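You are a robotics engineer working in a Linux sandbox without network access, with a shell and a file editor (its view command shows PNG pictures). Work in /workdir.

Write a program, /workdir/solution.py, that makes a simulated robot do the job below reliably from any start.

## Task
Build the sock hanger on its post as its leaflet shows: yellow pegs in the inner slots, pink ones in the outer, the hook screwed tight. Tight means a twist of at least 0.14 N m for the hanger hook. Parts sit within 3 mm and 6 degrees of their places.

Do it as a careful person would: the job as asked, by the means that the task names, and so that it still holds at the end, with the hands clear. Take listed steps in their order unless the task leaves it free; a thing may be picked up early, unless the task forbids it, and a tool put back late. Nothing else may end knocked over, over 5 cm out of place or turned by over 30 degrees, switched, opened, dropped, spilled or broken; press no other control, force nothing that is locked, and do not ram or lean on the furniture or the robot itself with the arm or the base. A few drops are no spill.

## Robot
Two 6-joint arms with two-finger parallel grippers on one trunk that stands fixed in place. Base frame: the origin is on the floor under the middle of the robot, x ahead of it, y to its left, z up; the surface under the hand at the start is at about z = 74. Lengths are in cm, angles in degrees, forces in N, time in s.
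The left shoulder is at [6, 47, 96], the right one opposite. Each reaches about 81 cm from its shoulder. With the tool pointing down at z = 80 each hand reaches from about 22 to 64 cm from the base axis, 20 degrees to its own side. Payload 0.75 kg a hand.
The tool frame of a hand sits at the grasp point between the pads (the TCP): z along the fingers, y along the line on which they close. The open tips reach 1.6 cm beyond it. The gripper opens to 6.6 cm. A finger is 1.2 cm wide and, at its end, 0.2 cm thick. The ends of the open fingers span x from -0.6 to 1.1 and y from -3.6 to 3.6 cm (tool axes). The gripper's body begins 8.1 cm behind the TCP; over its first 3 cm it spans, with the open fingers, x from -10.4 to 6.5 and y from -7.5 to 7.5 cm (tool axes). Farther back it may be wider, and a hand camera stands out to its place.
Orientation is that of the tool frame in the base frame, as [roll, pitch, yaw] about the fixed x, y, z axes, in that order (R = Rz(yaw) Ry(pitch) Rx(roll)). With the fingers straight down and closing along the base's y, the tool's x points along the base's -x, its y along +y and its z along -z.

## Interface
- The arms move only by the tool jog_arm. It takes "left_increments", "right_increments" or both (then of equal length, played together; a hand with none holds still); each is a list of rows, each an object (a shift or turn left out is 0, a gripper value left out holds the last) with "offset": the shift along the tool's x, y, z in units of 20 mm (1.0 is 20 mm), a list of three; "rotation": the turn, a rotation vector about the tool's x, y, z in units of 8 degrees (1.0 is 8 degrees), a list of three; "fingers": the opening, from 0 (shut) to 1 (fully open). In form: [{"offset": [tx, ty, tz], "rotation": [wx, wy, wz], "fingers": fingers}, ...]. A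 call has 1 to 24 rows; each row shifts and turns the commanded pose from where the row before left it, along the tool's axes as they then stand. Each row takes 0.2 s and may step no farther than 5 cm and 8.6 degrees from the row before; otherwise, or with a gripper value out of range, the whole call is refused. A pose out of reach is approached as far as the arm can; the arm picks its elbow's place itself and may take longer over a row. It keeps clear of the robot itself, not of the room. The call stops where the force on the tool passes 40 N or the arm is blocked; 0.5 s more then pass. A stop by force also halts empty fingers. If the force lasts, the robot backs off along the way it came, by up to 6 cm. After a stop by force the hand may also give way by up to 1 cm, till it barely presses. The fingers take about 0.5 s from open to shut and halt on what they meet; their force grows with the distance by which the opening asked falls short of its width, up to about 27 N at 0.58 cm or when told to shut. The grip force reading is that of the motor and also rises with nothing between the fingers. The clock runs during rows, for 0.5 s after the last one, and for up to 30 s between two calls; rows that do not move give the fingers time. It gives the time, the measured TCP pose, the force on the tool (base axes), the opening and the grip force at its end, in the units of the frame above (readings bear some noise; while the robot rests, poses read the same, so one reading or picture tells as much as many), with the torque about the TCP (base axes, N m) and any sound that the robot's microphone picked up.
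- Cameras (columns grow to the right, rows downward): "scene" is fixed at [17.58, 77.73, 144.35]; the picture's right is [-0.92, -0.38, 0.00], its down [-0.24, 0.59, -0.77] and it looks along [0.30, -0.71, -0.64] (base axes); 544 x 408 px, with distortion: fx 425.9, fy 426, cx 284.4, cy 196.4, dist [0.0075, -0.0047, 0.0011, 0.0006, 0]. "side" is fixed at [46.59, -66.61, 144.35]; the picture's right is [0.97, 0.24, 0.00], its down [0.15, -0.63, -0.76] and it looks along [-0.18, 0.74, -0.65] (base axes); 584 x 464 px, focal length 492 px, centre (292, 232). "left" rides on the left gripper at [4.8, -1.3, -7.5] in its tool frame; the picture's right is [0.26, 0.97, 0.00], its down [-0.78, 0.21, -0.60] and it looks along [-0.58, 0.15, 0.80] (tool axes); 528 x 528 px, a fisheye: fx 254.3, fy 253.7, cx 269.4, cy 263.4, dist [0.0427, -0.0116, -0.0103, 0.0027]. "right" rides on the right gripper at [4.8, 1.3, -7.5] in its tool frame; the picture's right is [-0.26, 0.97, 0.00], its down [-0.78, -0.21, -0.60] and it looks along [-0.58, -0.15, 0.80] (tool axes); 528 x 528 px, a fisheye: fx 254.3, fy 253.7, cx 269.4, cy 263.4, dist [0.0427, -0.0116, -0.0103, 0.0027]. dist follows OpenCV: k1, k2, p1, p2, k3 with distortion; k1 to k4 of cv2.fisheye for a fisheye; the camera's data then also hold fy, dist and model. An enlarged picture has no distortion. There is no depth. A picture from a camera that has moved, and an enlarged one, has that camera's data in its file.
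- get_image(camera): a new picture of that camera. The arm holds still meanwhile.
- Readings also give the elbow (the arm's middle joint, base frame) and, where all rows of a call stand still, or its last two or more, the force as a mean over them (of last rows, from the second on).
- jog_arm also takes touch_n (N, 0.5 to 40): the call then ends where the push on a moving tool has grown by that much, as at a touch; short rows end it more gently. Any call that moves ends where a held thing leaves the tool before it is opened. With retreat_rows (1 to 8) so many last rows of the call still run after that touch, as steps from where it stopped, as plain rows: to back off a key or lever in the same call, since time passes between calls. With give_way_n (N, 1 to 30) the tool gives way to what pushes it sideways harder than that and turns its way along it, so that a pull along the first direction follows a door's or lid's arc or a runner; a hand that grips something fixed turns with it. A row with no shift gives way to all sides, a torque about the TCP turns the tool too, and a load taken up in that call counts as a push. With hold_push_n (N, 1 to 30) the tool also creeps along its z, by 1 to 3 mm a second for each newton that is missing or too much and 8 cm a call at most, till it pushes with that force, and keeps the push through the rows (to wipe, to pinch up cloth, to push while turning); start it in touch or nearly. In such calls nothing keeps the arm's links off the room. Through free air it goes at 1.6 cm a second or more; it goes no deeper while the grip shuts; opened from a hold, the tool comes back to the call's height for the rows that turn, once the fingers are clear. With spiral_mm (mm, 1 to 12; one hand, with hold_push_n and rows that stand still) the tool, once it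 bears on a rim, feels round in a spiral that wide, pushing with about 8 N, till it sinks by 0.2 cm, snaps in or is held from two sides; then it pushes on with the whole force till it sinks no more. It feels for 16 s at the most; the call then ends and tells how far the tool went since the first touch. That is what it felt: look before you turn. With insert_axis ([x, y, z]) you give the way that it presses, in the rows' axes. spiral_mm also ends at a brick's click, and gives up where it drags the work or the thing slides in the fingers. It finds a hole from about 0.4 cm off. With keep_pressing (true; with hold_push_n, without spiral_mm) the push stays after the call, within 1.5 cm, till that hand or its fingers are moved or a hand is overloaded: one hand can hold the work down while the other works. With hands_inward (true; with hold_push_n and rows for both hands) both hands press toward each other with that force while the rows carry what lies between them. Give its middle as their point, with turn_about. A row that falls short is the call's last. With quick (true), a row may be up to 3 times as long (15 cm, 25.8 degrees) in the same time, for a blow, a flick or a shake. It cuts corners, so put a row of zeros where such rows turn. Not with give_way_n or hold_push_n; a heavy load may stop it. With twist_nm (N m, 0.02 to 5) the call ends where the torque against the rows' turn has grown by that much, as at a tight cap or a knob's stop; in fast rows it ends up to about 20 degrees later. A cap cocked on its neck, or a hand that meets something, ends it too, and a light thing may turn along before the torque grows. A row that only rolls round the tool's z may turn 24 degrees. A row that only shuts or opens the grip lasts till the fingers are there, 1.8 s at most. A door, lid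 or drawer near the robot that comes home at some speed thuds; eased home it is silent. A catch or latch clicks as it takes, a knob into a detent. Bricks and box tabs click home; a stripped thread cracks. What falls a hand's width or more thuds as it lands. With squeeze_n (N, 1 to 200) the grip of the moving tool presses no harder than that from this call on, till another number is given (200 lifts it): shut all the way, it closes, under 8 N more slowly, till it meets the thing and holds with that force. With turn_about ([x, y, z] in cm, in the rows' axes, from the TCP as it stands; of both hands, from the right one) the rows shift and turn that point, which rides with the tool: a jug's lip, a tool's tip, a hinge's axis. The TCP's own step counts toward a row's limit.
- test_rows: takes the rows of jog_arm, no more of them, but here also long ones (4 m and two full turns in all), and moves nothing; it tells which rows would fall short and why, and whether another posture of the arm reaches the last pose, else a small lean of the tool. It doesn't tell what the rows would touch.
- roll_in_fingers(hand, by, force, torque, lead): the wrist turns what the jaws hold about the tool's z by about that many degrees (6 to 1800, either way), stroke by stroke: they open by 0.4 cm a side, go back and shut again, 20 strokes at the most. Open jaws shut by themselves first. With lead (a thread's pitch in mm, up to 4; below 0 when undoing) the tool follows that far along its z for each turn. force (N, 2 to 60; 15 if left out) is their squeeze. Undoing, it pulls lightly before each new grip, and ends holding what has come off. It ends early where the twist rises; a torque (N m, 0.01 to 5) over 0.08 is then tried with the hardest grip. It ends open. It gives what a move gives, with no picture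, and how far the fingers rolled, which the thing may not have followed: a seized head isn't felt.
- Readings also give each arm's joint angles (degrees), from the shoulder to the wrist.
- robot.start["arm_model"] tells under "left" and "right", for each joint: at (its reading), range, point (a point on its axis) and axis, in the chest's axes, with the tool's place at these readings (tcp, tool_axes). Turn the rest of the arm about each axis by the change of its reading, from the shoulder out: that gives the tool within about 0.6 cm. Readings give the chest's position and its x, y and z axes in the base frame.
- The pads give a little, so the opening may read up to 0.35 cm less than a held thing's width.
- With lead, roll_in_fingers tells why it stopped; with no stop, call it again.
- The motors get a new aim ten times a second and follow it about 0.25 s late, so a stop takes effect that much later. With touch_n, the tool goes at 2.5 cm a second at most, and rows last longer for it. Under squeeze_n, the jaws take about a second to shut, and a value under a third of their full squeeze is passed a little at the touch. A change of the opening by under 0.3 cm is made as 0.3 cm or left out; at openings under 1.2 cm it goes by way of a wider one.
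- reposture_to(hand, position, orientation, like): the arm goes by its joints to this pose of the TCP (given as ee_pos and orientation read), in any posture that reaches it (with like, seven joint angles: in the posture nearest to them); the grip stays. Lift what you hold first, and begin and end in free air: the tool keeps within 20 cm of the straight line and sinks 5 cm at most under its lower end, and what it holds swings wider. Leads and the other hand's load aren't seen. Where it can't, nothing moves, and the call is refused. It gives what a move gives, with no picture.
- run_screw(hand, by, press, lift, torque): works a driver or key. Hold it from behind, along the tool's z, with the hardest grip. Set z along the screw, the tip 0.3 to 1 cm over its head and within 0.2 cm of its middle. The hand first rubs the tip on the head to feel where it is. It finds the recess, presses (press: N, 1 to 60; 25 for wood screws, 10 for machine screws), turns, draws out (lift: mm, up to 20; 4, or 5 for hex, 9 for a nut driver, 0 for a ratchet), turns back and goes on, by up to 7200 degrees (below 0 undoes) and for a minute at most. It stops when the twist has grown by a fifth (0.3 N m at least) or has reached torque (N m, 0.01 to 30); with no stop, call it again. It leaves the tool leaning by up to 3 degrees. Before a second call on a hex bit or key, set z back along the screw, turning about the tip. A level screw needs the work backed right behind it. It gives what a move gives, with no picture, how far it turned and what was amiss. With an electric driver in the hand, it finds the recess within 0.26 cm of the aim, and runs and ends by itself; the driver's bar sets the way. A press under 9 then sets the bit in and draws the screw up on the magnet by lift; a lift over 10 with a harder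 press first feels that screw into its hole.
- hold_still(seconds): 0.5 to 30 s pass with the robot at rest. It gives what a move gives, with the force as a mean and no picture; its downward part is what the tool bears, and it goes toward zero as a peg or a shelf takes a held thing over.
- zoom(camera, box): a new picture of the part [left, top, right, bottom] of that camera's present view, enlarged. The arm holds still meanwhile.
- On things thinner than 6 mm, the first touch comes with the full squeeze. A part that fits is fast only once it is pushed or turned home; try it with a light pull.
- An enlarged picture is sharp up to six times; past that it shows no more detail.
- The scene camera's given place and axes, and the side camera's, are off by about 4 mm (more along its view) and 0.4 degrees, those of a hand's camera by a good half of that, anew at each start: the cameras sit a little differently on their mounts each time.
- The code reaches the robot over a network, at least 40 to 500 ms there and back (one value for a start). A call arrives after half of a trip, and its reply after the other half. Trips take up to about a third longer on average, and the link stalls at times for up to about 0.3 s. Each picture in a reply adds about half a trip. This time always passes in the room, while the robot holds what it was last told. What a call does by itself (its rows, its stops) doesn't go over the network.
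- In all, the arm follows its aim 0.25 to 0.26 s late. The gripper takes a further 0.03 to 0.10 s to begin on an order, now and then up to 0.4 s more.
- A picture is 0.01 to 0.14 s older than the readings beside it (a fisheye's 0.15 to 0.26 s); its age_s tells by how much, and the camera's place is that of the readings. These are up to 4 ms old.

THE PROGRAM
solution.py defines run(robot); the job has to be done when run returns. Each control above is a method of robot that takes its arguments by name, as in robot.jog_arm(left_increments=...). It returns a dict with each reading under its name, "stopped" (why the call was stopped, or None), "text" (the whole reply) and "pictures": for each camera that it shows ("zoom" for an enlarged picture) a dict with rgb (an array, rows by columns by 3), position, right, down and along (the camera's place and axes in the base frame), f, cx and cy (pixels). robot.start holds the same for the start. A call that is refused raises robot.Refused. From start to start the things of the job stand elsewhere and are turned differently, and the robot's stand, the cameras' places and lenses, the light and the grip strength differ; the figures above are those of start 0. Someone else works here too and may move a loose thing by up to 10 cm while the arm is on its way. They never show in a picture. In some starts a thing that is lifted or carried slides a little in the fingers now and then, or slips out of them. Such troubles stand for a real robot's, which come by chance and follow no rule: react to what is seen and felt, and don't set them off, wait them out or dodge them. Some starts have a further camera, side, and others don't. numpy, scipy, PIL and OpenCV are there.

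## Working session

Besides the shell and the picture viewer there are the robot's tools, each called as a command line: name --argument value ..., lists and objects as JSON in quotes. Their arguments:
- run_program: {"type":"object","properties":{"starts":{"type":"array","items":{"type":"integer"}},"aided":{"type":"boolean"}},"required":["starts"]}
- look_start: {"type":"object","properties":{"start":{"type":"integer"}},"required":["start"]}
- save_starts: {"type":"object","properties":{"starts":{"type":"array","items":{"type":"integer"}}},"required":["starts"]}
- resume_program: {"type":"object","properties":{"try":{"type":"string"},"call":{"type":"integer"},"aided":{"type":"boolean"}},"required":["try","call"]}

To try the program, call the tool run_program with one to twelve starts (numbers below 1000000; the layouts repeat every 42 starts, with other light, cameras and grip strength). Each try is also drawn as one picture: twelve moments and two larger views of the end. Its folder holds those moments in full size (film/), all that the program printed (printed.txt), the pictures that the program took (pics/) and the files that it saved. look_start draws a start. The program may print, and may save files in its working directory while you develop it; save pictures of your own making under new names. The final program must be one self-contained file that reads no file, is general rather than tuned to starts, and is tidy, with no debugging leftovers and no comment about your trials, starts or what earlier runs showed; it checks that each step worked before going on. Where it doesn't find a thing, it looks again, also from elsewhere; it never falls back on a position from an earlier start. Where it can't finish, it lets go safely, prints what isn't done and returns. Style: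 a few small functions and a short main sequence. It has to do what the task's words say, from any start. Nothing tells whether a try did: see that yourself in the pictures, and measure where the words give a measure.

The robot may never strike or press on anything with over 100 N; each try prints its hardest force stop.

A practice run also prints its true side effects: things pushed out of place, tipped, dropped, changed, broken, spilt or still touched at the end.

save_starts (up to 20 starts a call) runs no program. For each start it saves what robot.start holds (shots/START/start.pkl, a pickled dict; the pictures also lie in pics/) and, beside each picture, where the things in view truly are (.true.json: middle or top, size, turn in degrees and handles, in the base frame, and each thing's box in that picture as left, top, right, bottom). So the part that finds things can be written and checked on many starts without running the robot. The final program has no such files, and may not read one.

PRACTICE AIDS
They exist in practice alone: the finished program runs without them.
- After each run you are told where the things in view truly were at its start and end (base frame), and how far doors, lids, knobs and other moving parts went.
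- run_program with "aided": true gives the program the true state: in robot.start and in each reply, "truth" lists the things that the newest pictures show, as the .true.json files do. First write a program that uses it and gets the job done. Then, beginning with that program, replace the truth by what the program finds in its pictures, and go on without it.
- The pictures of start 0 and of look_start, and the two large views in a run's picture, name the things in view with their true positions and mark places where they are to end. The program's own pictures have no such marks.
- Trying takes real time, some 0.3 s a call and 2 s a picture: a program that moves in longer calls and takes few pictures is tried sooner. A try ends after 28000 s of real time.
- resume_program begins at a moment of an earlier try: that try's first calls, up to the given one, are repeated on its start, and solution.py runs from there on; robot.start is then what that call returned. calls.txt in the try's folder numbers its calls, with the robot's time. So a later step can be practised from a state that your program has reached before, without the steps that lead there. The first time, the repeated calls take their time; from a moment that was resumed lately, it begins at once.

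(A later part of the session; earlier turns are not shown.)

```bash
cd /workdir && cat src/50_hand.py src/60_scene.py src/70_finding.py
```

```text
# ---------------------------------------------------------------- a hand with its camera

SAG = np.array([0, -0.3, -0.15, 0, -0.05, 0])  # how far a joint's aim lies from where it rests, on average
FRICTION = np.array([0.12, 0.75, 0.4, 0.2, 0.25, 0.2])  # and how much farther ahead while it moves


class Trouble(Exception):
    """A step didn't work out."""


class Part:
    """play: by how many degrees the part may be turned from its known pose."""
    seated, play = False, 4.0

    def __init__(self, shape, pose):
        self.shape, self.pose = shape, pose


def read_pose(reply, name):
    pose = shift(reply[name + '_ee_pos'])
    pose[:3, :3] = Rotation.from_euler('xyz', reply[name + '_orientation'], degrees=True).as_matrix()
    return pose


def row_between(a, b):
    step = inv(a) @ b
    return {'offset': (step[:3, 3] / 2).tolist(), 'rotation': (rotvec(step) / 8).tolist()}


class Hand:
    """joints and pose are the readings put right by offsets; target is where the joints were last sent.

    held is the part in the fingers and grasp tells how it sits there."""

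    def __init__(self, robot, name):
        self.robot, self.name = robot, name
        self.shoulder = np.add(robot.start['chest position'], robot.start['arm_model'][name]['point'][1])
        self.home = np.array([-20.0 * np.sign(self.shoulder[1]), -18, 100, 0, 95, 0])
        self.lens = View(robot.start['pictures'][name])
        self.mount = self.given_mount = inv(read_pose(robot.start, name)) @ self.lens.pose
        self.offsets, self.bias = np.zeros(6), np.zeros(6)
        self.held = self.grasp = None
        self.update(robot.start)
        self.restart()

    def update(self, reply):
        self.reply, self.opening = reply, reply[self.name + '_grip_width']
        self.reading = solve(self.shoulder, read_pose(reply, self.name))
        self.joints = self.reading + self.offsets
        self.pose = self.pose_at(self.joints)
        if self.held:
            self.held.pose = self.pose @ inv(self.grasp.pose)

    def restart(self):
        """Go on from where the arm stands, as the robot does after a stop."""
        self.aim, self.target, self.way = self.reading, self.joints, np.zeros(6)

    def pose_at(self, joints):
        return links(self.shoulder, joints)[-1]

    def joints_for(self, poses):
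        return solve(self.shoulder, poses)

    def jog(self, rows, **options):
        """Play rows; gives why the robot stopped, if it did."""
        for first in range(0, len(rows), 24):
            self.update(self.robot.jog_arm(**{self.name + '_increments': rows[first:first + 24]}, **options))
            if self.reply['stopped']:
                self.restart()
                return self.reply['stopped']

    def follow(self, path, pace=3.5, still=2, **options):
        """Go through these joint angles, pace cm a row at most, aiming ahead of sag and friction."""
        poses = [self.pose_at(self.aim)]
        for joints in path:
            self.way = np.clip(self.way + (joints - self.target) / 0.2, -1, 1)
            aim = joints - self.offsets + SAG + FRICTION * self.way + self.bias
            for count in itertools.count(1):
                steps = self.pose_at(np.linspace(self.aim, aim, count + 1))
                if all(far <= pace and turned < 8.3 for far, turned in map(gap, steps, steps[1:])):
                    break
            poses += list(steps[1:])
            self.aim, self.target = aim, joints
        stopped = self.jog(list(map(row_between, poses, poses[1:])) + [{}] * still, **options)
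        if stopped and not options:
            raise Trouble(f'the {self.name} hand was stopped: {stopped}')
        return stopped

    def line_to(self, pose, step=1.0, **options):
        start = self.pose_at(self.target)
        far, turned = gap(start, pose)
        count = 1 + int(max(far / step, turned / 7))
        path = self.joints_for(np.array([blend(start, pose, (k + 1) / count) for k in range(count)]))
        if not ((path > LOW) & (path < HIGH)).all() or abs(np.diff([self.target, *path], axis=0)).max() > 40:
            raise Trouble(f"the {self.name} hand can't go straight there")
        return self.follow(path, **options)

    def settle(self, within, tries=3):
        """In free air: correct the aim till the tool is this near to its target."""
        for _ in range(tries):
            if gap(self.pose, self.pose_at(self.target))[0] < within:
                break
            self.bias = np.clip(self.bias + 0.8 * (self.target - self.joints), -2, 2)
            self.follow([self.target])

    def set_fingers(self, opening, **options):
        self.jog([{'fingers': min(opening / WIDE_OPEN, 1.0)}], **options)

    def bodies(self, joints=None, opening=None):
        """The gripper and the arm's links, as (solids, pose)."""
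        frames = links(self.shoulder, self.joints if joints is None else joints)
        return gripper(frames[-1], self.opening if opening is None else opening) + list(zip(LIMBS, frames[1:4:2]))

    def look(self, points=None):
        """A picture, enlarged around these points of the base frame if any are given."""
        if points is None:
            view = View(self.robot.get_image(camera=self.name)['pictures'][self.name])
        else:
            local = apply(inv(self.pose @ self.mount), points)
            flat = np.clip(local[:, :2] / np.maximum(local[:, 2:], 0.1), -1.25, 1.25)
            window = (flat.min(0) + flat.max(0)) / 2 + np.clip(np.ptp(flat, axis=0).max() / 2, 0.2, 0.75) * box(
                (-1, 1), (-1, 1), [0])[:, :2]
            pixels = self.lens.project(np.column_stack([window, np.ones(4)]))
            half = abs(pixels - pixels.mean(0)).mean()
            middle = np.clip(pixels.mean(0), half, np.array(self.lens.rgb.shape[1::-1]) - half)
            corners = [int(v) for v in (*(middle - half), *(middle + half))]
            view = View(self.robot.zoom(camera=self.name, box=corners)['pictures']['zoom'])
        view.reading = self.joints_for(view.pose @ inv(self.given_mount))
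        view.pose = self.pose_at(view.reading + self.offsets) @ self.mount
        return view
# ---------------------------------------------------------------- what stands where, and ways around it


class Scene:
    def __init__(self, robot):
        self.hands = [Hand(robot, name) for name in ('left', 'right')]
        self.hub = Part(HUB, shift([45, 0, 84.5]) @ turn(-45 * Z))  # only to steer by till the hub is found
        self.hub.seated, self.hub.play = True, 1.5
        self.parts, self.hints = [], []
        self.random = np.random.default_rng(0)

    @property
    def board(self):
        return self.hub.pose @ turn(45 * Z)

    def other(self, hand):
        return self.hands[hand is self.hands[0]]

    def forget(self, part):
        """Unless it is in a hand, a part has to be looked for again, first where it was."""
        if part in self.parts and all(hand.held is not part for hand in self.hands):
            self.parts.remove(part)
            self.hints.insert(0, apply(part.pose, part.shape.middle) * [1, 1, 0] + (self.board[2, 3] + BOARD_TOP) * Z)

    def shift_seated(self, part, pose):
        """Note where a seated part shows. All that is built on the hub goes along with it."""
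        step = shift(apply(pose - part.pose, part.shape.middle))
        for other in [part] + [other for other in self.parts if other.seated and part is self.hub]:
            other.pose = step @ other.pose

    def things(self, but=()):
        """All that isn't the robot's or in its hands, as (solids, pose)."""
        but = [*but, *(hand.held for hand in self.hands)]
        return ([(solids, self.board) for solids in (GROUND, POST, RACKS, RESTS, LEAFLET)] + [(STAND, np.eye(4))]
                + [(part.shape, part.pose) for part in [self.hub] + self.parts if part not in but])

    def obstacles(self, hand):
        other = self.other(hand)
        return self.things() + other.bodies() + ([(other.held.shape, other.held.pose)] if other.held else [])

    def room(self, hand, joints, most, obstacles=None):
        """The clearance of a hand, with what it holds, in this posture."""
        load = [(hand.held.shape, hand.pose_at(joints) @ inv(hand.grasp.pose))] if hand.held else []
        return clearance(load + hand.bodies(joints), obstacles or self.obstacles(hand), most)

    def is_free(self, hand, start, goal, margin):
        """Whether the way between two postures keeps the margin; toward ends that don't, less will do."""
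        obstacles = self.obstacles(hand)
        steps = np.linspace(start, goal, 2 + int((abs(goal - start) @ [1, 1, 0.8, 0.4, 0.4, 0.2]) / 1.5))
        ends = [self.room(hand, joints, margin, obstacles) for joints in (start, goal)]
        run = 0.25 * np.arange(len(steps))
        needs = np.minimum(margin, np.minimum(ends[0] + run, ends[1] + run[::-1]) - 0.3)
        return all(self.room(hand, steps[k], margin, obstacles) >= needs[k]
                   for k in self.random.permutation(len(steps)) if needs[k] > 0)

    def step_from(self, hand, joints):
        """A free step by chance, mostly up, back and toward home; None if it isn't free."""
        pose = shift(self.random.normal(4 * Z, 2.5)) @ hand.pose_at(joints) @ shift(-self.random.uniform(0, 4) * Z)
        step = hand.joints_for(pose)
        step += self.random.choice([0, 0, 0.3]) * self.random.random(6) * (hand.home - step)
        if strain(step) < NEVER and self.room(hand, step, 1.2) >= 1.2 and self.is_free(hand, joints, step, 1.0):
            return step

    def route(self, hand, goal):
        """Waypoints to a posture: steps branch out from both ends till two branches can be joined."""
        trees = [[hand.target]], [[goal]]
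        pairs = list(itertools.product(*trees))
        for k in range(400):
            for out, back in pairs:
                if self.is_free(hand, out[-1], back[-1], 2.0 if k < 200 else 1.2):
                    return out[1:] + back[::-1]
            tree, other = trees[k % 2], trees[1 - k % 2]
            stem = tree[self.random.integers(len(tree))]
            step, pairs = self.step_from(hand, stem[-1]), []
            if step is not None:
                tree.append(stem + [step])
                pairs = [(tree[-1], branch)[::1 - k % 2 * 2] for branch in other[:1] + other[1:][-3:]]
        raise Trouble(f'the {hand.name} hand finds no free way')

    def travel(self, hand, goal):
        hand.bias *= 0.5
        path = self.route(hand, goal)
        for joints in path:
            hand.follow([joints], pace=2.5 if hand.held else 4.0, still=2 * (joints is goal))

    def park(self, hand):
        if abs(hand.target - hand.home).max() > 3:
            self.travel(hand, hand.home)
# ---------------------------------------------------------------- finding and measuring things

SIGHT = unit(np.array([-0.3, 0, 1]))  # where a hand camera sees past its fingers, in tool axes
GOOD, SURE = 0.55, 0.66  # the least match of a fit that is believed, where the part was expected and where it wasn't
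LYING, STANDING = (1.5, 10), ((1.5, 1.5, 0.2), (0.5, 0.5, 15))  # how far off a first guess may be
IN_FINGERS = (0.5, 0.15, 0.5), (1, 4, 1)  # and how far a held part may have slid, in tool axes
ASKEW = (0.5, 0.3, 0.5), (12, 6, 8)  # if it isn't held by flat faces


def ball(point, radius):
    return point + radius * np.vstack([np.eye(3), -np.eye(3)])


def viewpoints(scene, hand, point, distance):
    """Free postures in which a hand's camera sees a point from above, the best first."""
    outward = point - hand.shoulder
    heading = np.degrees(np.arctan2(outward[1], outward[0]))
    yaw, tilt, roll = box(range(-60, 61, 20), range(-10, 61, 10), range(-90, 91, 30)).T[..., None]
    poses = shift(point) @ turn((heading + yaw) * Z) @ turn((180 - tilt) * Y) @ turn(roll * Z)
    poses = poses @ shift(-hand.mount[:3, 3] - distance * SIGHT)
    joints = hand.joints_for(poses)
    costs = strain(joints) + 6 * (1 + (poses[:, :3, :3] @ SIGHT)[:, 2]) + (abs(yaw + roll) + abs(yaw))[:, 0] / 200
    things = scene.things()
    return (joints[k] for k in np.argsort(costs) if costs[k] < 4 and scene.room(hand, joints[k], 3, things) >= 3)


def screen(scene, hand, view, but):
    """Tell a view what may hide the part that is looked for."""
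    other = scene.other(hand)
    bodies = [(fingers(round(hand.opening, 1)), view.pose @ inv(hand.mount)), (RAIL, view.pose @ inv(hand.mount))]
    bodies += gripper(other.pose, other.opening)[:2]
    bodies += [(part.shape, part.pose) for part in [scene.hub] + scene.parts if part is not but]
    bodies += [(POST, scene.board), (RACKS, shift(-0.7 * Z) @ scene.board)]
    view.screens = [(solids, inv(view.pose) @ pose, 0.06 if solids is bodies[0][0] else 0.0) for solids, pose in bodies
                    if view.sees(apply(inv(view.pose) @ pose, solids.rim))]


def blobs(view, colour, height, area):
    """Where a colour shows on the level at this height, within area (x range, y range); the largest patches first."""
    x, y = np.meshgrid(*[np.arange(*span, 0.25) for span in area])
    points = apply(inv(view.pose), np.dstack([x, y, np.full_like(x, height)]))
    pixels = view.project(points)
    shown = sample(view.mask(colour) * (1 - view.hidden()), pixels) * view.inside(pixels) * (points[..., 2] > 1)
    _, _, stats, middles = cv2.connectedComponentsWithStats((cv2.blur(shown, (3, 3)) > 0.5).astype(np.uint8))
    found = sorted(zip(stats[1:, 4] / 16, middles[1:]), key=lambda f: -f[0])
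    return [(size, np.array([x[0, 0] + middle[0] / 4, y[0, 0] + middle[1] / 4, height])) for size, middle in found]


def best(fits):
    return max(fits, key=lambda found: found.match)


def search(view, shape, groups, reach, count=10, slack=LYING):
    """Fits, in the camera's frame, from the likeliest of each group of guesses in the base frame."""
    starts = sorted((match_outlines(view, shape, inv(view.pose) @ poses, reach) for poses in groups), key=lambda s: -s[0])
    return [best(fit(view, shape, pose, slack, span) for span in (12, 32)) for _, pose in starts[:count]]


def polish(scene, view, shape, found, slack, rounds):
    """Try again from poses that would look much the same."""
    for _ in range(rounds if found.share else 0):
        step = scene.random.multivariate_normal(np.zeros(6), inv(found.info)) * scene.random.uniform(0.5, 2)
        found = best([found, fit(view, shape, nudge(found.pose, shape.middle, step), slack, 12)])
    return found


def see_hub(hand, view, guess, reach):
    view.screens = [(fingers(round(hand.opening, 1)), inv(hand.mount), 0.3)]
    return best(search(view, HUB, [[guess @ turn(yaw * Z)] for yaw in (0, -18, 18, -36, 36)], reach))


def find_hub(scene):
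    for hand, y in itertools.product(scene.hands, (0, 15, -15)):
        scene.travel(hand, next(viewpoints(scene, hand, np.array([45, y, 84.5]), 30)))
        for size, middle in blobs(hand.look(), 'teal', 84.0, ((25, 68), (-35, 35)))[:3]:
            view = hand.look(ball(middle, 7))
            found = see_hub(hand, view, shift(middle) @ turn(-45 * Z), 3)
            pose = view.pose @ found.pose
            if found.match > GOOD and angle(pose[:3, 2], Z) < 12 and abs(pose[2, 3] - 84.5) < 4:
                scene.hub.pose = level(pose)
                return
        scene.park(hand)
    raise Trouble('the hub is not to be seen')


def level(pose):
    """The hub's pose set upright, with the socket on its x axis pointing ahead and to the right."""
    return shift(pose[:3, 3]) @ turn((np.degrees(np.arctan2(pose[1, 0], pose[0, 0])) % 90 - 90) * Z)


def hub_sightings(scene, hand):
    """Look at the hub from unlike postures, and at the fingers: they show where the camera sits on the hand."""
    postures = np.array(list(itertools.islice(viewpoints(scene, hand, scene.hub.pose[:3, 3], 21), 120)))
    chosen = [postures[0]]
    while len(chosen) < 6:
        apart = norm((postures[:, None] - chosen) * [1, 1, 1, 1, 1, 0.4], axis=2).min(1)
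        chosen.append(postures[apart.argmax()])
    sightings, mounts, open_fingers = [], [], fingers(round(hand.opening, 1))
    for joints in chosen[:1] + sorted(chosen[1:], key=lambda joints: joints[5]):
        scene.travel(hand, joints)
        tips = apply(hand.pose, box([-1.2, 1.8], [-4.6, 4.6], [1.6]))
        view = hand.look(np.vstack([tips, ball(scene.hub.pose[:3, 3], 6.5)]))
        mounts += [fit(view, open_fingers, inv(hand.given_mount) @ shift(off), (0.4, 0.1), 24)
                   for off in scene.random.normal(0, 0.2, (6, 3))]
        found = see_hub(hand, view, scene.hub.pose, 4)
        if found.match > GOOD and found.share > 0.6 and gap(view.pose @ found.pose, scene.hub.pose)[1] < 20:
            sightings.append((view.reading, found.pose))
    if len(sightings) < 3 or best(mounts).match < GOOD:
        raise Trouble(f"the {hand.name} camera doesn't make out the hub or its fingers")
    hand.mount = shift(inv(best(mounts).pose)[:3, 3] - hand.given_mount[:3, 3]) @ hand.given_mount
    scene.park(hand)
    return sightings


def calibrate(scene):
    """Find the joint offsets with which both hands see the hub in one place."""
    sightings = [hub_sightings(scene, hand) for hand in scene.hands]

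    def hub_at(values):
        return shift(values[12:15]) @ scene.hub.pose @ turn(values[15] * Z)

    def misses(values):
        found = [values[:12] / np.tile([0.8, 0.8, 1.0, 3, 3, 3], 2)]
        for hand, seen, offsets in zip(scene.hands, sightings, values[:12].reshape(2, 6)):
            for reading, pose in seen:
                miss = inv(hub_at(values)) @ hand.pose_at(reading + offsets) @ hand.mount @ pose
                found += [miss[:3, 3] / 0.15, rotvec(miss) / 0.6]
        return np.concatenate(found)

    values = least_squares(misses, np.zeros(16), loss='soft_l1').x
    scene.hub.pose = hub_at(values)
    for hand, offsets in zip(scene.hands, values[:12].reshape(2, 6)):
        hand.target, hand.offsets = hand.target + offsets - hand.offsets, offsets
        hand.update(hand.reply)


def locate(scene, hand, view, part, reach, least=GOOD):
    """Where a view shows a part that is expected within reach of its known pose; None if it doesn't."""
    screen(scene, hand, view, part)
    guess, slack, axes, pivot = inv(view.pose) @ part.pose, (0.5, part.play), np.eye(3), part.shape.middle
    turns = np.vstack([0 * Z, scene.random.normal(0, 1.25 * part.play, (24, 3))])
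    if part is hand.held:
        guess, slack, axes = inv(hand.grasp.pose @ hand.mount), hand.grasp.slack, hand.grasp.pose[:3, :3]
        pivot, turns = apply(hand.grasp.pose, TIP), np.linspace(-48, 48, 25)[:, None] * axes[:, 1]
    fits = [fit(view, part.shape, guess, slack, span, axes) for span in (6, 12, 24)]
    for span in (8, 12, 24) * 4:
        step = np.concatenate([axes @ scene.random.normal(0, 0.6 * np.array(s), 3) for s in slack])
        start = nudge(best(fits).pose if span == 8 else guess, pivot, step)
        fits.append(fit(view, part.shape, guess, slack, span, axes, start))
    if best(fits).match < least + 0.05 and not part.seated:
        guesses = np.array([nudge(view.pose @ guess, pivot, np.r_[0, 0, 0, t]) for t in turns])
        fits += search(view, part.shape, guesses[:, None], reach, 6, (1.5, 2.5 * part.play))
    found = best(fits)
    return view.pose @ found.pose if found.match > least and found.share > 0.15 else None


def upside_down(view, pose):
    """Whether a view shows that an arm's tenon is on the other side than this pose has it."""
    def tenon(found):
        scan = EdgeScan(view, TENON, found.pose, 5)
        return (scan.hits(found.pose) - 0.42).sum() if scan.share else 0

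    def evidence(guess):
        fits = [fit(view, ARM, nudge(guess, 0.5 * Z, np.r_[0, 0, 0, roll * X]), span=span)
                for roll in range(-18, 19, 6) for span in (8, 16)]
        return max(tenon(found) for found in fits if found.match > best(fits).match - 0.05)

    return evidence(inv(view.pose) @ pose @ FLIP) > evidence(inv(view.pose) @ pose) + 12


def around(part, reach):
    return np.vstack([ball(corner, reach) for corner in apply(part.pose, box(*zip(part.shape.low, part.shape.high)))])
```

```bash
cd /workdir && cat src/75_survey.py src/78_fitting.py src/80_planning.py
```

```text
# ---------------------------------------------------------------- looking for loose parts

NEEDED = {ARM: 4, HOOK: 1, **dict.fromkeys(PEGS.values(), 4)}
AREA = np.array([[-19, 19], [-55, 55]])  # where parts may lie, in the board's frame
SPOTS = box((-8, 8), (-42, -27, -10, 10, 27, 42), [BOARD_TOP])  # where to look, in the board's frame


def swept(yaws, tilt, roll):
    return turn(np.array(yaws)[:, None] * Z) @ turn(tilt * Y) @ turn(roll)


def lying_turns(shape):
    """The ways a part may lie, in groups."""
    if shape is ARM:
        return [swept(np.arange(first, first + 180, 7.5), tilt, roll * X)
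                for first in (0, 180) for tilt in (-8, 8) for roll in range(0, 360, 90)]
    if shape is HOOK:
        return [swept(range(0, 360, 12), tilt, roll * Z) for roll in range(0, 360, 30) for tilt in (89, 103)]
    return [swept(range(0, 360, 12), tilt, roll * Z) for tilt, roll in ((93, 0), (93, 90), (180, 0))]


def along(eye, spot, height):
    """The point at this height on the line from an eye through a spot."""
    return eye + (spot - eye) * (height - eye[2]) / (spot[2] - eye[2])


def identify(scene, view, shape, spot):
    """The pose of the part that a view shows at a patch of its colour, if it is one."""
    def laid(turns, floor):
        height = scene.board[2, 3] + floor - apply(turns[0], shape.extent - shape.middle)[:, 2].min()
        return shift(along(view.pose[:3, 3], spot, height)) @ turns @ shift(-shape.middle)

    def fits(groups, count, slack):
        found = search(view, shape, groups, 4, count, slack)
        return [polish(scene, view, shape, f, slack, int(100 * max(0, f.match - 0.5))) for f in found]

    def rests(found):
        corners = apply(inv(scene.board) @ view.pose @ found.pose, shape.extent)
        return -1.6 < GROUND.distance(corners).min() < 3.0 and corners[:, 0].mean() > AREA[0][0]

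    found = fits([laid(turns, BOARD_TOP) for turns in lying_turns(shape)], 8, LYING)
    if shape is not ARM:
        floor = BOARD_TOP if shape is HOOK else RACK_TOP + shape.low[2]
        found = [f for f in found if not stands(shape, view.pose @ f.pose)]
        found += fits([laid(swept([yaw], 0, 0 * Z), floor) for yaw in range(0, 360, 24)], 3, STANDING)
    found = [f for f in found if f.match > SURE and f.share > (0.8 if shape is ARM else 0.25) and rests(f)]
    if found:
        pose = view.pose @ max(found, key=lambda f: f.match ** 2 * match_outlines(view, shape, [f.pose], 0)[0]).pose
        return pose @ FLIP if shape is ARM and upside_down(view, pose) else pose


def stands(shape, pose):
    return shape is not ARM and angle(pose[:3, 2], Z) < 25


def new_part(scene, shape, pose):
    """A part set on what bears it: an arm on a face, a peg that stands in a rack, a hook that stands on its disc."""
    part = Part(shape, pose)
    roll = (np.degrees(np.arctan2(pose[2, 1], pose[2, 2])) + 45) % 90 - 45
    if shape is ARM and abs(roll) < 20:
        part.pose, part.play = nudge(pose, 0.5 * Z, np.r_[0, 0, 0, -roll * X]), np.array([1.5, 4, 4])
    if stands(shape, pose):
        part.pose, part.play = frame(pose[:3, 3], pose[:3, 1], Z), 1.0
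        if shape is not HOOK:
            part.pose[2, 3] = scene.board[2, 3] + RACK_TOP
    sunk = GROUND.distance(apply(inv(scene.board) @ part.pose, shape.extent)).min()
    part.pose = shift(max(-sunk, 0) * Z) @ part.pose
    return part


def missing(scene):
    return [shape for shape, count in NEEDED.items() if sum(part.shape is shape for part in scene.parts) < count]


def look_around(scene, hand):
    """Note the missing parts that a hand's camera shows from where it is."""
    view = hand.look()
    eye = view.pose[:3, 3]
    screen(scene, hand, view, None)
    for shape in missing(scene):
        patches = blobs(view, shape.colour, scene.board[2, 3] + BOARD_TOP + 1.2, AREA + scene.board[:2, 3:])
        for size, spot in patches[:8]:
            known = any(part.shape.cut(apply(inv(part.pose), np.array([eye + 1.1 * (spot - eye)])),
                                       apply(inv(part.pose), eye), 0.4) for part in scene.parts if part.shape is shape)
            if size > 0.4 * shape.size and norm((spot - eye)[:2]) < 27 and not known and shape in missing(scene):
                close = hand.look(ball(spot, shape.size + 3.5))
                screen(scene, hand, close, None)
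                pose = identify(scene, close, shape, spot)
                if pose is not None and all(norm(apply(pose, shape.middle) - apply(part.pose, shape.middle)) > 0.9
                                            for part in scene.parts if part.shape is shape):
                    scene.parts.append(new_part(scene, shape, pose))


def survey(scene):
    """Look over the board, first where there are hints, till no part is missing."""
    near, scene.hints = scene.hints or [scene.board[:3, 3] + BOARD_TOP * Z], []
    spots = apply(scene.board, SPOTS + scene.random.normal(0, [2, 2, 0], SPOTS.shape))
    for spot in [*near, *spots[np.argsort(norm(spots - near[0], axis=1))]]:
        if not missing(scene):
            break
        hand = min(scene.hands, key=lambda hand: norm(hand.shoulder - spot))
        joints = next(viewpoints(scene, hand, spot, 30), None)
        if joints is not None:
            scene.park(scene.other(hand))
            hand.set_fingers(1.0)
            scene.travel(hand, joints)
            look_around(scene, hand)
# ---------------------------------------------------------------- fitting a held part into its hole


class Mate:
    """How a part goes in: how deep, how deep the hand takes it, how far it dips and tilts to find the hole,
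    and the corners that may lead, each with the way to its walls."""

    def __init__(self, depth, carry, dip, tilt, entries):
        self.depth, self.carry, self.dip, self.tilt, self.entries = depth, carry, dip, np.array([*tilt, 0]), entries


MATES = {ARM: Mate(2.0, 2.0, 1.0, (13, 9), [([2.1, 0, -2] + way * [0.8, 0.5, 0], way) for way in box((-1, 1), (-1, 1), [0])]),
         HOOK: Mate(1.4, 0.9, 0.6, (-14, -14), [(0.45 * way, -way) for way in (X, -X, Y, -Y)]),
         **dict.fromkeys(PEGS.values(), Mate(5.8, 2.5, 0.8, (13, 0), [(0.5 * way - 5.8 * Z, way) for way in (Y, -Y)]))}


def check_grip(scene, hand):
    """See how the held part sits in the fingers. Gives whether it was made out."""
    view = hand.look(around(hand.held, 1))
    pose = locate(scene, hand, view, hand.held, 1.5)
    if pose is not None:
        hand.grasp.pose = inv(pose) @ view.pose @ inv(hand.mount)
        hand.update(hand.reply)
    return pose is not None


class Fitting:
    """A part's way to its seat on a target. Its lowest corner leads; toward points to the walls that it is drawn to."""

    def __init__(self, scene, hand, part, grasp, target, seat, cost, entry):
        self.scene, self.hand, self.part, self.grasp = scene, hand, part, grasp
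        self.target, self.seat, self.goal = target, seat, target.pose @ seat
        self.mate, (self.corner, self.toward) = MATES[part.shape], entry
        home, wide = self.tool(0, 0, -self.mate.carry), grasp.opening
        self.cost = cost + grasp.awkward + scene.random.uniform(0, 0.2) + tool_cost(scene, hand, part, [
            (home @ shift(-0.3 * Z), wide, 0.2), (self.tool(1, 0, -0.5), grasp.width, 0.5),
            (self.waiting(), grasp.width, 1.0), (home @ shift(-BACK * Z), wide, 0.5)])

    def tool(self, lean, aside, height):
        """The tool's pose with the corner so far past its walls and so high over the rim."""
        tilt = turn(lean * np.cross(Z, self.toward) * self.mate.tilt)
        return (self.goal @ shift(self.corner + aside * self.toward + (self.mate.depth + height) * Z) @ tilt
                @ shift(-self.corner) @ self.grasp.pose)

    def waiting(self):
        return self.tool(1, 0, 2) @ shift(-1.5 * Z)

    def see_target(self):
        view = self.hand.look(around(self.target, 1))
        pose = locate(self.scene, self.hand, view, self.target, 1.0)
        if pose is not None:
            self.goal = pose @ self.seat
            self.scene.shift_seated(self.target, pose)

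    def look(self):
        """Gives how far the corner is past its walls, and its height over the rim."""
        check_grip(self.scene, self.hand)
        self.see_target()
        off = apply(inv(self.goal) @ self.part.pose, self.corner) - self.corner
        return (off * self.toward)[self.toward != 0], off[2] - self.mate.depth

    def enter(self):
        """Dip the corner into the hole, draw it to the walls and set the part upright. Gives whether it is in."""
        hand, dip = self.hand, self.mate.dip
        for _ in range(4):
            hand.line_to(self.tool(1, -0.35, 0.7), 0.7)
            hand.settle(0.15, 1)
            if abs(self.look()[0] + 0.35).max() < 0.22:
                break
        hand.line_to(self.tool(1, -0.35, -dip), 0.3, still=0)
        aside = np.full(3, 0.3)
        for _ in range(3):
            hand.line_to(self.tool(1, aside, -dip), 0.2)
            past, height = self.look()
            if past.max() > 0.2 and height > -0.15:
                return False
            if past.min() > -0.13:
                break
            aside[self.toward != 0] = np.where(past < -0.13, aside[self.toward != 0] + 0.25, 0.25)
        hand.line_to(self.tool(0, 0.15, -dip - 0.7), 0.12)
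        return self.look()[1] < -0.5

    def push(self):
        """Take the part in as far as the hand has to."""
        carry, whole = self.mate.carry, self.mate.carry == self.mate.depth
        for beyond in (0.6, 1.2, 1.8) if whole else (0, 0.4, 0.8):
            self.hand.line_to(self.tool(0, 0, -carry - beyond), 0.4)
            if self.look()[1] < (0.2 if whole else 0.6) - carry:
                break

    def inspect(self):
        """How high the part that was let go stands over its seat; None if it isn't to be seen there."""
        scene, hand, part = self.scene, self.hand, self.part
        others = itertools.islice(viewpoints(scene, hand, apply(self.goal, self.corner * [1, 1, 0]), 20), 0, 40, 20)
        for joints in itertools.chain([None], others):
            if joints is not None:
                scene.travel(hand, joints)
            self.see_target()
            view = hand.look(around(part, 1.5))
            screen(scene, hand, view, part)
            goal = inv(view.pose) @ self.goal
            found = best(fit(view, part.shape, goal @ shift(height * Z), ((0.2, 0.2, 0.5), 3), span)
                         for height in np.arange(0, self.mate.depth - 0.5, 0.3) for span in (8, 16, 24))
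            if found.match > GOOD:
                return (apply(inv(goal) @ found.pose, self.corner) - self.corner)[2]
# ---------------------------------------------------------------- choosing grasps and hands

SPARES = 1.6, 0.9  # how much wider than a part the fingers come to it, in the open and in tight spots
BACK = 5.0  # and from how far
APART = 0.9  # the least room between the two grippers
HANDOVER = 3.0  # the cost of passing a part to the other hand
MEETINGS = (shift(box((-11, -3), range(-20, 21, 10), (8, 14, 20)))[:, None]
            @ turn(Rotation.random(500, random_state=0).as_rotvec(degrees=True))).reshape(-1, 4, 4)


class Grasp:
    """The tool's pose in a part's frame and the opening to come with.

    risk: how poorly it holds; awkward: how ill it suits fitting the part; slack: how far the part may shift."""

    def __init__(self, pose, width, opening, risk, awkward, slack):
        self.pose, self.width, self.opening = pose, width, opening
        self.risk, self.awkward, self.slack = risk, awkward, slack

    def bodies(self, back=0.0):
        return gripper(self.pose @ shift(-back * Z), self.opening)


def pinches(spare, middle, closing, up, half, width, risk, awkward=NEVER, slack=IN_FINGERS):
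    """Grasps about a middle, coming down against up; deep ones, and ones whose tips stay within half below it."""
    for lean, side in itertools.product(range(-90, 91, 15), (1, -1)):
        sin, cos = np.sin(np.radians(lean)), np.cos(np.radians(lean))
        along = sin * np.cross(up, closing) - cos * up
        deep = 0.9 - 0.5 * abs(sin)
        shallow = max((half - 0.2 - 0.5 * abs(sin)) / max(cos, 0.01), -0.1)
        for depth in [deep, shallow] if shallow < deep - 0.2 else [min(deep, shallow)]:
            pose = frame(middle + depth * along, side * closing, along) @ shift(-TIP)
            yield Grasp(pose, width, width + spare, risk + deep - depth, awkward + (lean / 60) ** 2, slack)


def arm_faces():
    """Across the bar, on its flats, on the tenon, and askew on its edges for arms that lie far off."""
    for side in (1, -1):
        for x, awkward in ((2.6, 0), (3.4, 1)):
            yield x * X + 0.5 * Z, Y, side * Z, 0.5, 2.2, 0, awkward if side > 0 else NEVER
        for x, risk in ((5.4, 0), (10.5, 0), (13.2, 0.3), (14.3, 1)):
            yield x * X + 0.5 * Z, Y, side * Z, 0.5, 2.2, risk
            yield x * X + 0.5 * Z, Z, side * Y, 1.1, 1.0, risk
        yield 2.1 * X - 1.2 * Z, X, unit(side * Y - Z), 0.8, 1.6, 1.5
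        for x, (skew, half, width) in itertools.product((2.1, 4, 10.5, 14.3), ((22, 0.9, 2.3), (68, 0.5, 1.4))):
            for skewed in turn(skew * np.array([X, -X])):
                yield x * X + 0.5 * Z, apply(skewed, Y), apply(skewed, side * Z), half, width, 3, NEVER, ASKEW


def hook_faces():
    """On the ring, the nut, the stem and the disc's rim."""
    yield 9.7 * Z, Y, Z, 1.2, 0.76, 0, 0
    for out in ring(1, 0, 12):
        yield 2.2 * out + 0.3 * Z, Z, out, 1.1, 0.6, 0.5
        if out[1] >= 0 > -out[0] - 0.9:
            yield 1.7 * Z, out, Z, 1.0, 2.7, 0, 0.5
            yield 4.0 * Z, out, Z, 1.1, 0.76, 1.5, NEVER, ASKEW


def peg_faces():
    """On the head and on the body."""
    for closing, head, body in ((Y, 1.4, 1.0), (X, 2.2, 1.5)):
        yield 0.6 * Z, closing, Z, 0.6, head, 0, 0
        yield -2.5 * Z, closing, Z, 0.7, body, 0, 1


@functools.cache
def grasps(shape, spare):
    found = [grasp for face in {ARM: arm_faces, HOOK: hook_faces}.get(shape, peg_faces)()
             for grasp in pinches(spare, *face)
             if clearance(grasp.bodies() + grasp.bodies(2.5), [(shape, np.eye(4))], 0.15) >= 0.15]
    for grasp in found:
        slant = angle(apply(grasp.pose, CAMERA) - shape.low[2] * Z, Z)
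        grasp.awkward += 3 * soft(slant, 60, 85) + (shape is not ARM) * 4 * soft(slant, 18, 5)
    return found


def tool_cost(scene, hand, part, stations):
    """How hard it is to have the tool at each (pose, opening, least room) in turn; endless where it can't be."""
    joints = hand.joints_for(np.array([pose for pose, _, _ in stations]))
    cost = strain(joints).max() + (NEVER if np.ptp(joints, axis=0).max() > 60 else 0)
    things = scene.things([part])
    for posture, (_, opening, least) in zip(joints, stations):
        if cost < NEVER:
            room = clearance(hand.bodies(posture, opening), things, 2 * least + 0.2)
            cost += NEVER if room < least else soft(room, 2 * least + 0.2, least)
    return cost


def lift_height(part):
    return 7.5 if part.shape in PEGS.values() and part.pose[2, 2] > 0.9 else 4.0


def pick_cost(scene, hand, part, grasp):
    tool = part.pose @ grasp.pose
    stations = [(tool @ shift(-back * Z), grasp.opening, least) for back, least in ((0.3, 0.2), (1.5, 0.35), (BACK, 0.5))]
    return grasp.risk + tool_cost(scene, hand, part, stations + [(shift(lift_height(part) * Z) @ tool, grasp.width, 0.5)])


def meeting(scene, part, given, taken):
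    """The giver's joint angles where a part can pass from one (hand, grasp) to another; None if there are none."""
    (giver, first), (taker, second) = given, taken
    if any(clearance(first.bodies(a), second.bodies(b), APART) < APART for a, b in ((0, 0), (0, 2.5), (2.5, 0))):
        return None
    poses = scene.board @ MEETINGS @ shift(-part.shape.middle)
    for hand, grasp in (given, taken):
        poses = poses[strain(hand.joints_for(poses @ grasp.pose)) < 1]
    if not len(poses):
        return None
    joints = np.array([[hand.joints_for(poses @ grasp.pose @ shift(-back * Z)) for back in (0, BACK)]
                       for hand, grasp in (given, taken)])
    costs = (strain(joints).sum((0, 1)) + np.ptp(joints, axis=1).max((0, 2)) / 40 + poses[:, 2, 3] / 20
             + (abs(joints[..., 3]) / 200 + abs(joints[..., 5]) / 400).sum((0, 1)) / 2)
    things = scene.things([part])
    for k in np.argsort(costs)[:40]:
        (gives, gone), (takes, coming) = [[hand.bodies(posture, grasp.opening) for posture in postures]
                                          for (hand, grasp), postures in zip((given, taken), joints[:, :, k])]
        if (costs[k] < NEVER and clearance(gives[3:], takes[3:], 3) >= 3
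                and clearance([(part.shape, poses[k])] + gives + gone + takes + coming, things, 3) >= 3):
            return joints[0, 0, k]


def easiest_fitting(scene, hand, part, grasp, places):
    """The best way to fit a part in this grasp to one of the places, (target, seat, cost); None if there is none."""
    goals = np.array([target.pose @ seat for target, seat, _ in places])
    costs = strain(hand.joints_for(goals @ grasp.pose)) + [cost for *_, cost in places]
    ways = [Fitting(scene, hand, part, grasp, *places[k], entry) for k in np.argsort(costs)[:3] if costs[k] < NEVER
            for entry in MATES[part.shape].entries]
    return min((way for way in ways if way.cost < NEVER), key=lambda way: way.cost, default=None)


def plan(scene, part, places, spare):
    """The cheapest chain of (hand, grasp) that takes a part from where it is to one of the places, and its fitting."""
    holds = list(itertools.product(scene.hands, grasps(part.shape, spare)))
    starts = {(hand, hand.grasp): 0 for hand in scene.hands if hand.held is part}
    starts = starts or {hold: cost for hold in holds if (cost := pick_cost(scene, hold[0], part, hold[1])) < NEVER}
    ends = {(hand, grasp): way for hand, grasp in {*holds, *starts} if starts and grasp.awkward < NEVER
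            and (way := easiest_fitting(scene, hand, part, grasp, places))}
    relays = [holds[k] for k in scene.random.permutation(len(holds)) if holds[k][1].risk < 0.5][:100]
    least = {hand: min((way.cost for way in ends.values() if way.hand is hand), default=NEVER) for hand in scene.hands}
    queue, reached, order = [], set(), itertools.count()

    def offer(cost, chain):
        hand = chain[-1][0]
        heapq.heappush(queue, (cost + HANDOVER + min(least[scene.other(hand)], HANDOVER + least[hand]), next(order),
                               cost, chain, None))
        if way := ends.get(chain[-1]):
            heapq.heappush(queue, (cost + way.cost, next(order), cost, chain, way))

    for hold, cost in starts.items():
        offer(cost, [hold])
    for _ in range(1000):
        if not (queue and ends):
            return None
        _, _, cost, chain, way = heapq.heappop(queue)
        if (way or chain[-1] not in reached) and (len(chain) == 1 or meeting(scene, part, *chain[-2:]) is not None):
            if way:
                return chain, way
            reached.add(chain[-1])
            for hold in {*ends, *relays} - reached:
                if hold[0] is not chain[-1][0]:
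                    offer(cost + HANDOVER + hold[1].risk, chain + [hold])
```

```bash
cd /workdir && cat src/85_skills.py src/90_job.py; cat build.py; ls dev
```

```text
# ---------------------------------------------------------------- taking, passing, placing and screwing

FORK = 3.0  # the opening with which the fingers turn the hook by its ring
TIGHT = 0.4  # N m as the wrist reads it, which leaves room for its friction
FREE_SPOTS = box(range(-11, 13, 4), range(-36, 37, 4), [BOARD_TOP])  # to put a part down, in the board's frame


def sight(scene, hand, part, reach, least):
    """Look at a part that is about to be taken. Gives whether it was made out."""
    giver, view, expected = scene.other(hand), hand.look(around(part, reach)), part.pose
    pose = locate(scene, hand, view, part, reach, least)
    if pose is None:
        return False
    part.pose = pose
    if part.shape is ARM and upside_down(view, pose):
        part.pose = pose @ FLIP
        if giver.held:
            giver.grasp.pose, giver.grasp.awkward = FLIP @ giver.grasp.pose, NEVER
    if gap(part.pose, expected)[1] > 20 or norm(apply(part.pose - expected, part.shape.middle)) > 2:
        raise Trouble(f'the {NAMES[part.shape]} lies otherwise than was thought')
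    return True


def take(scene, hand, part, grasp):
    """Shut the fingers on a part that lies somewhere or is in the other hand."""
    passed = scene.other(hand).held is part
    grasp.risk += 1.5
    hand.set_fingers(grasp.opening)
    scene.travel(hand, hand.joints_for(part.pose @ grasp.pose @ shift(-BACK * Z)))
    if not sight(scene, hand, part, 1.5, GOOD if passed else SURE):
        scene.forget(part)
        raise Trouble(f"the {NAMES[part.shape]} isn't where it was")
    for back in (1.5, 0):
        hand.line_to(part.pose @ grasp.pose @ shift(-back * Z))
        hand.settle(0.2)
        if back:
            sight(scene, hand, part, 0.6, GOOD)
    hand.set_fingers(0)
    hand.held, hand.grasp = part, copy.copy(grasp)
    if abs(hand.opening + 0.1 - grasp.width) > 0.55:
        release(hand)
        scene.forget(part)
        raise Trouble(f'the fingers missed the {NAMES[part.shape]}')
    if hand.opening > grasp.width - 0.05:
        hand.grasp.slack = ASKEW
    grasp.risk, part.play = grasp.risk - 1.5, Part.play


def release(hand):
    hand.follow([hand.joints], still=0)
    hand.set_fingers(hand.grasp.opening)
    hand.held = None
    hand.line_to(hand.pose @ shift(-BACK * Z))


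def pick_up(scene, part, hand, grasp):
    scene.park(scene.other(hand))
    take(scene, hand, part, grasp)
    hand.line_to(shift(lift_height(part) * Z) @ hand.pose_at(hand.target))
    check_grip(scene, hand)


def hand_over(scene, part, given, taken):
    (giver, _), (taker, grasp) = given, taken
    scene.park(taker)
    scene.travel(giver, meeting(scene, part, given, taken))
    check_grip(scene, giver)
    take(scene, taker, part, grasp)
    release(giver)
    scene.park(giver)
    taker.update(giver.reply)
    check_grip(scene, taker)


def resting_tool(scene, hand, turned):
    """The tool's pose, turned like this but for its heading, with the held part on a free spot; None if there is none."""
    part = hand.held
    corners = np.vstack([apply(turned @ inv(hand.grasp.pose), part.shape.extent), apply(turned, ball(TIP, 1.0))])
    spots = apply(scene.board, FREE_SPOTS[norm(FREE_SPOTS[:, :2], axis=1) > 20])
    tools = (shift(spots)[:, None] @ turn(np.arange(0, 360, 20)[:, None] * Z)
             @ shift(-np.r_[corners[:, :2].mean(0), corners[:, 2].min()]) @ turned).reshape(-1, 4, 4)
    costs = sum(strain(hand.joints_for(shift(height * Z) @ tools @ shift(-back * Z))) for height, back in ((3, 0), (0, BACK)))
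    costs += norm(tools[:, :2, 3] - hand.pose[:2, 3], axis=1) / 20
    others = scene.things()[1:]
    return next((tools[k] for k in np.argsort(costs) if costs[k] < NEVER
                 and scene.room(hand, hand.joints_for(tools[k]), 3, others) >= 3
                 and tool_cost(scene, hand, part, [(tools[k] @ shift(-back * Z), hand.grasp.opening, 0.5)
                                                   for back in (0, BACK)]) < NEVER), None)


def put_down(scene, hand):
    """Set the held part on a free spot of the board; the hook on its disc, if that can be."""
    part = hand.held
    turns = [hand.grasp.pose] * (part.shape is HOOK) + [turn(tilt * Y) for tilt in (180, 150)]
    tool = next((tool for turned in turns if (tool := resting_tool(scene, hand, turned)) is not None), None)
    if tool is None:
        raise Trouble(f'there is no room to put the {NAMES[part.shape]} down')
    scene.park(scene.other(hand))
    scene.travel(hand, hand.joints_for(shift(3 * Z) @ tool))
    hand.line_to(shift(-0.5 * Z) @ tool, 0.5, touch_n=25)
    release(hand)
    scene.forget(part)


def insert(scene, fitting):
    hand, part, target = fitting.hand, fitting.part, fitting.target
    scene.park(scene.other(hand))
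    scene.travel(hand, hand.joints_for(fitting.waiting()))
    if not check_grip(scene, hand):
        put_down(scene, hand)
        raise Trouble(f"the {NAMES[part.shape]} isn't made out in the fingers")
    fitting.see_target()
    if not any(fitting.enter() for _ in range(3)):
        hand.grasp.awkward += 2
        hand.line_to(fitting.waiting())
        raise Trouble(f"the {NAMES[part.shape]} doesn't go in")
    fitting.push()
    release(hand)
    part.pose, part.seated, part.play = target.pose @ fitting.seat, True, 2.5
    height = fitting.inspect()
    if height is None:
        scene.forget(part)
        raise Trouble(f"the {NAMES[part.shape]} didn't stay in its place")


def fork(hand, hook, tilt, roll, back=0.0):
    """The tool's poses astride the hook's ring, leaning away from the shoulder."""
    middle = apply(hook.pose, RING * Z)
    outward = middle - hand.shoulder
    return (shift(middle) @ turn(np.degrees(np.arctan2(outward[1], outward[0])) * Z) @ turn((180 - tilt) * Y)
            @ turn(np.multiply.outer(roll, Z)) @ shift((1.1 - back) * Z - TIP))


def stroke(scene, hand, hook, tilt):
    """Turn the hook by up to half a turn, with the fingers as a fork. Gives whether it is tight."""
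    def roll_to(roll, limit):
        rolls = np.linspace(hand.target[5], roll, 2 + int(abs(roll - hand.target[5]) / 8))[1:]
        return hand.follow(hand.joints_for(fork(hand, hook, tilt, rolls)), twist_nm=limit)

    view = hand.look(around(hook, 1))
    for yaw in (0, 30, -30, 60, -60, 90, -90, 120, -120, 150, -150, 180):
        guess, hook.pose = hook.pose, hook.pose @ turn(yaw * Z)
        pose = locate(scene, hand, view, hook, 1.0, SURE)
        hook.pose = guess if pose is None else frame(pose[:3, 3], pose[:3, 1], Z)
        if pose is not None:
            break
    else:
        raise Trouble("the hook isn't to be seen on the hub")
    across = inv(fork(hand, hook, tilt, 0))[:3, :3] @ hook.pose[:3, 1]
    first = (np.degrees(np.arctan2(-across[0], across[1])) + 165) % 180 - 165
    hand.follow([hand.joints_for(fork(hand, hook, tilt, first, 5.5))])
    hand.settle(0.15)
    hand.line_to(fork(hand, hook, tilt, first))
    hand.set_fingers(FORK)
    tight = False
    if roll_to(min(first + 225, 145), 0.15):
        for roll in hand.joints[5] + np.arange(3, 25, 3):
            roll_to(roll, 1.0)
            if tight := -hand.pose[:3, 2] @ hand.reply[hand.name + '_moment'] > TIGHT:
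                break
    last = hand.joints[5] - 35
    while roll_to(last, 1.0):
        pass
    hand.set_fingers(FORK + 1.5)
    hand.line_to(fork(hand, hook, tilt, last, 5.5))
    hook.pose = hook.pose @ turn((first - last) * Z)
    return tight


def screw(scene, hook):
    def cost(choice):
        return strain(choice[0].joints_for(fork(choice[0], hook, choice[1], 0))) + choice[1] / 12

    hand, tilt = min(itertools.product(scene.hands, range(0, 45, 2)), key=cost)
    scene.park(scene.other(hand))
    hand.set_fingers(FORK + 1.5)
    scene.travel(hand, hand.joints_for(fork(hand, hook, tilt, 0, 5.5)))
    hook.play = np.array([2.0, 2.0, 20.0])
    if not any(stroke(scene, hand, hook, tilt) for _ in range(16)):
        raise Trouble("the hook doesn't get tight")
# ---------------------------------------------------------------- the job


def seated(scene, shape):
    return [part for part in scene.parts if part.shape is shape and part.seated]


def free_places(scene, shape):
    """(target, seat, cost) of the places for a kind of part; near arms would be in the way of far ones."""
    if shape is HOOK:
        return [(scene.hub, shift(ARM_TOP * Z) @ turn(yaw * Z), 0) for yaw in range(0, 360, 20)]
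    if shape is ARM:
        places = [(scene.hub, turn(yaw * Z), 2.5 * (yaw > 90)) for yaw in range(0, 360, 90)]
    else:
        places = [(arm, shift([SLOTS[shape.colour], 0, ARM_TOP]) @ turn(yaw * Z), 0)
                  for arm in seated(scene, ARM) for yaw in (0, 180)]
    return [(target, seat, cost) for target, seat, cost in places
            if all(norm(apply(target.pose @ seat - part.pose, shape.middle)) > 3 for part in seated(scene, shape))]


def choose(scene, shape, places):
    """The part to go on with, its chain of holds and its fitting: the held one, else the nearest that can be had."""
    loose = [part for part in scene.parts if part.shape is shape and not part.seated]
    loose.sort(key=lambda part: norm(apply(part.pose, shape.middle) - scene.hub.pose[:3, 3]))
    for spare, part in itertools.product(SPARES, [hand.held for hand in scene.hands if hand.held] or loose):
        if found := plan(scene, part, places, spare):
            return part, *found
    for hand in scene.hands:
        if hand.held:
            put_down(scene, hand)
    for part in loose:
        scene.forget(part)
    raise Trouble(f'no {NAMES[shape]} can be brought to its place')


def recover(scene):
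    """Note what the fingers have lost, and look for all that is missing."""
    reply = scene.hands[0].robot.hold_still(seconds=0.5)
    for hand in scene.hands:
        hand.update(reply)
        if hand.held and hand.opening < 0.35:
            part, hand.held = hand.held, None
            scene.forget(part)
    if not any(hand.held for hand in scene.hands):
        survey(scene)


def bring(scene, shape, places, finish):
    """Take a part of this kind through its chain of holds and finish with it; after a trouble, start afresh."""
    troubles = []
    while len(troubles) < 8:
        try:
            if troubles:
                recover(scene)
            for _ in range(6):
                part, chain, fitting = choose(scene, shape, places)
                if chain[0][0].held is not part:
                    pick_up(scene, part, *chain[0])
                elif len(chain) > 1:
                    hand_over(scene, part, *chain[:2])
                else:
                    return finish(scene, fitting)
            raise Trouble(f'the {NAMES[shape]} only goes from hand to hand')
        except Trouble as trouble:
            troubles.append(trouble)
    raise troubles[-1]


def stand_hook(scene):
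    """A hook that lies would roll away when the board is jogged."""
    if any(part.shape is HOOK and not stands(HOOK, part.pose) for part in scene.parts):
        spot = turn(45 * Z) @ shift([-11, -24, BOARD_TOP])
        places = [(scene.hub, spot @ turn(yaw * Z), 0) for yaw in range(0, 360, 20)]
        bring(scene, HOOK, places, lambda scene, fitting: put_down(scene, fitting.hand))
        survey(scene)


def get_ready(scene):
    for hand in scene.hands[::-1]:
        scene.park(hand)
    find_hub(scene)
    calibrate(scene)
    scene.hints = list(apply(scene.board, np.array([[0, 25, BOARD_TOP], [-2, -27, BOARD_TOP]])))
    survey(scene)
import glob,sys,base64
args=sys.argv[1:]; state=[a for a in args if a.endswith('.pkl')]; args=[a for a in args if a not in state]
src='\n\n'.join(open(f).read() for f in sorted(glob.glob('src/*.py')))
extra=''.join('\n\n'+open('dev/'+f+'.py').read() for f in args)
if state: extra+='\nimport base64\nSTATE=pickle.loads(base64.b64decode(%r))\n'%base64.b64encode(open(state[0],'rb').read())
open('solution.py','w').write(src+extra); compile(src+extra,'solution.py','exec')
base0.py
base1.py
common.py
env.py
ev.py
hk.py
hooks.py
hubobs.pkl
lg.sh
lib.py
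q.sh
seg.sh
shapes0.py
show.py
st.py
t1.py
t10.py
t2.py
t3.py
t4.py
t5.py
t6.py
t7.py
t8.py
t9.py
u1.py
u10.py
u11.py
u12.py
u13.py
u14.py
u15.py
u16.py
u17.py
u18.py
u19.py
u2.py
u20.py
u21.py
u3.py
u4.py
u5.py
u6.py
u7.py
u8.py
u9.py
viz.py
x1.py
x10.py
x11.py
x12.py
x13.py
x14.py
x15.py
x16.py
x17.py
x18.py
x2.py
x3.py
x4.py
x5.py
x6.py
x7.py
x8.py
x9.py
```

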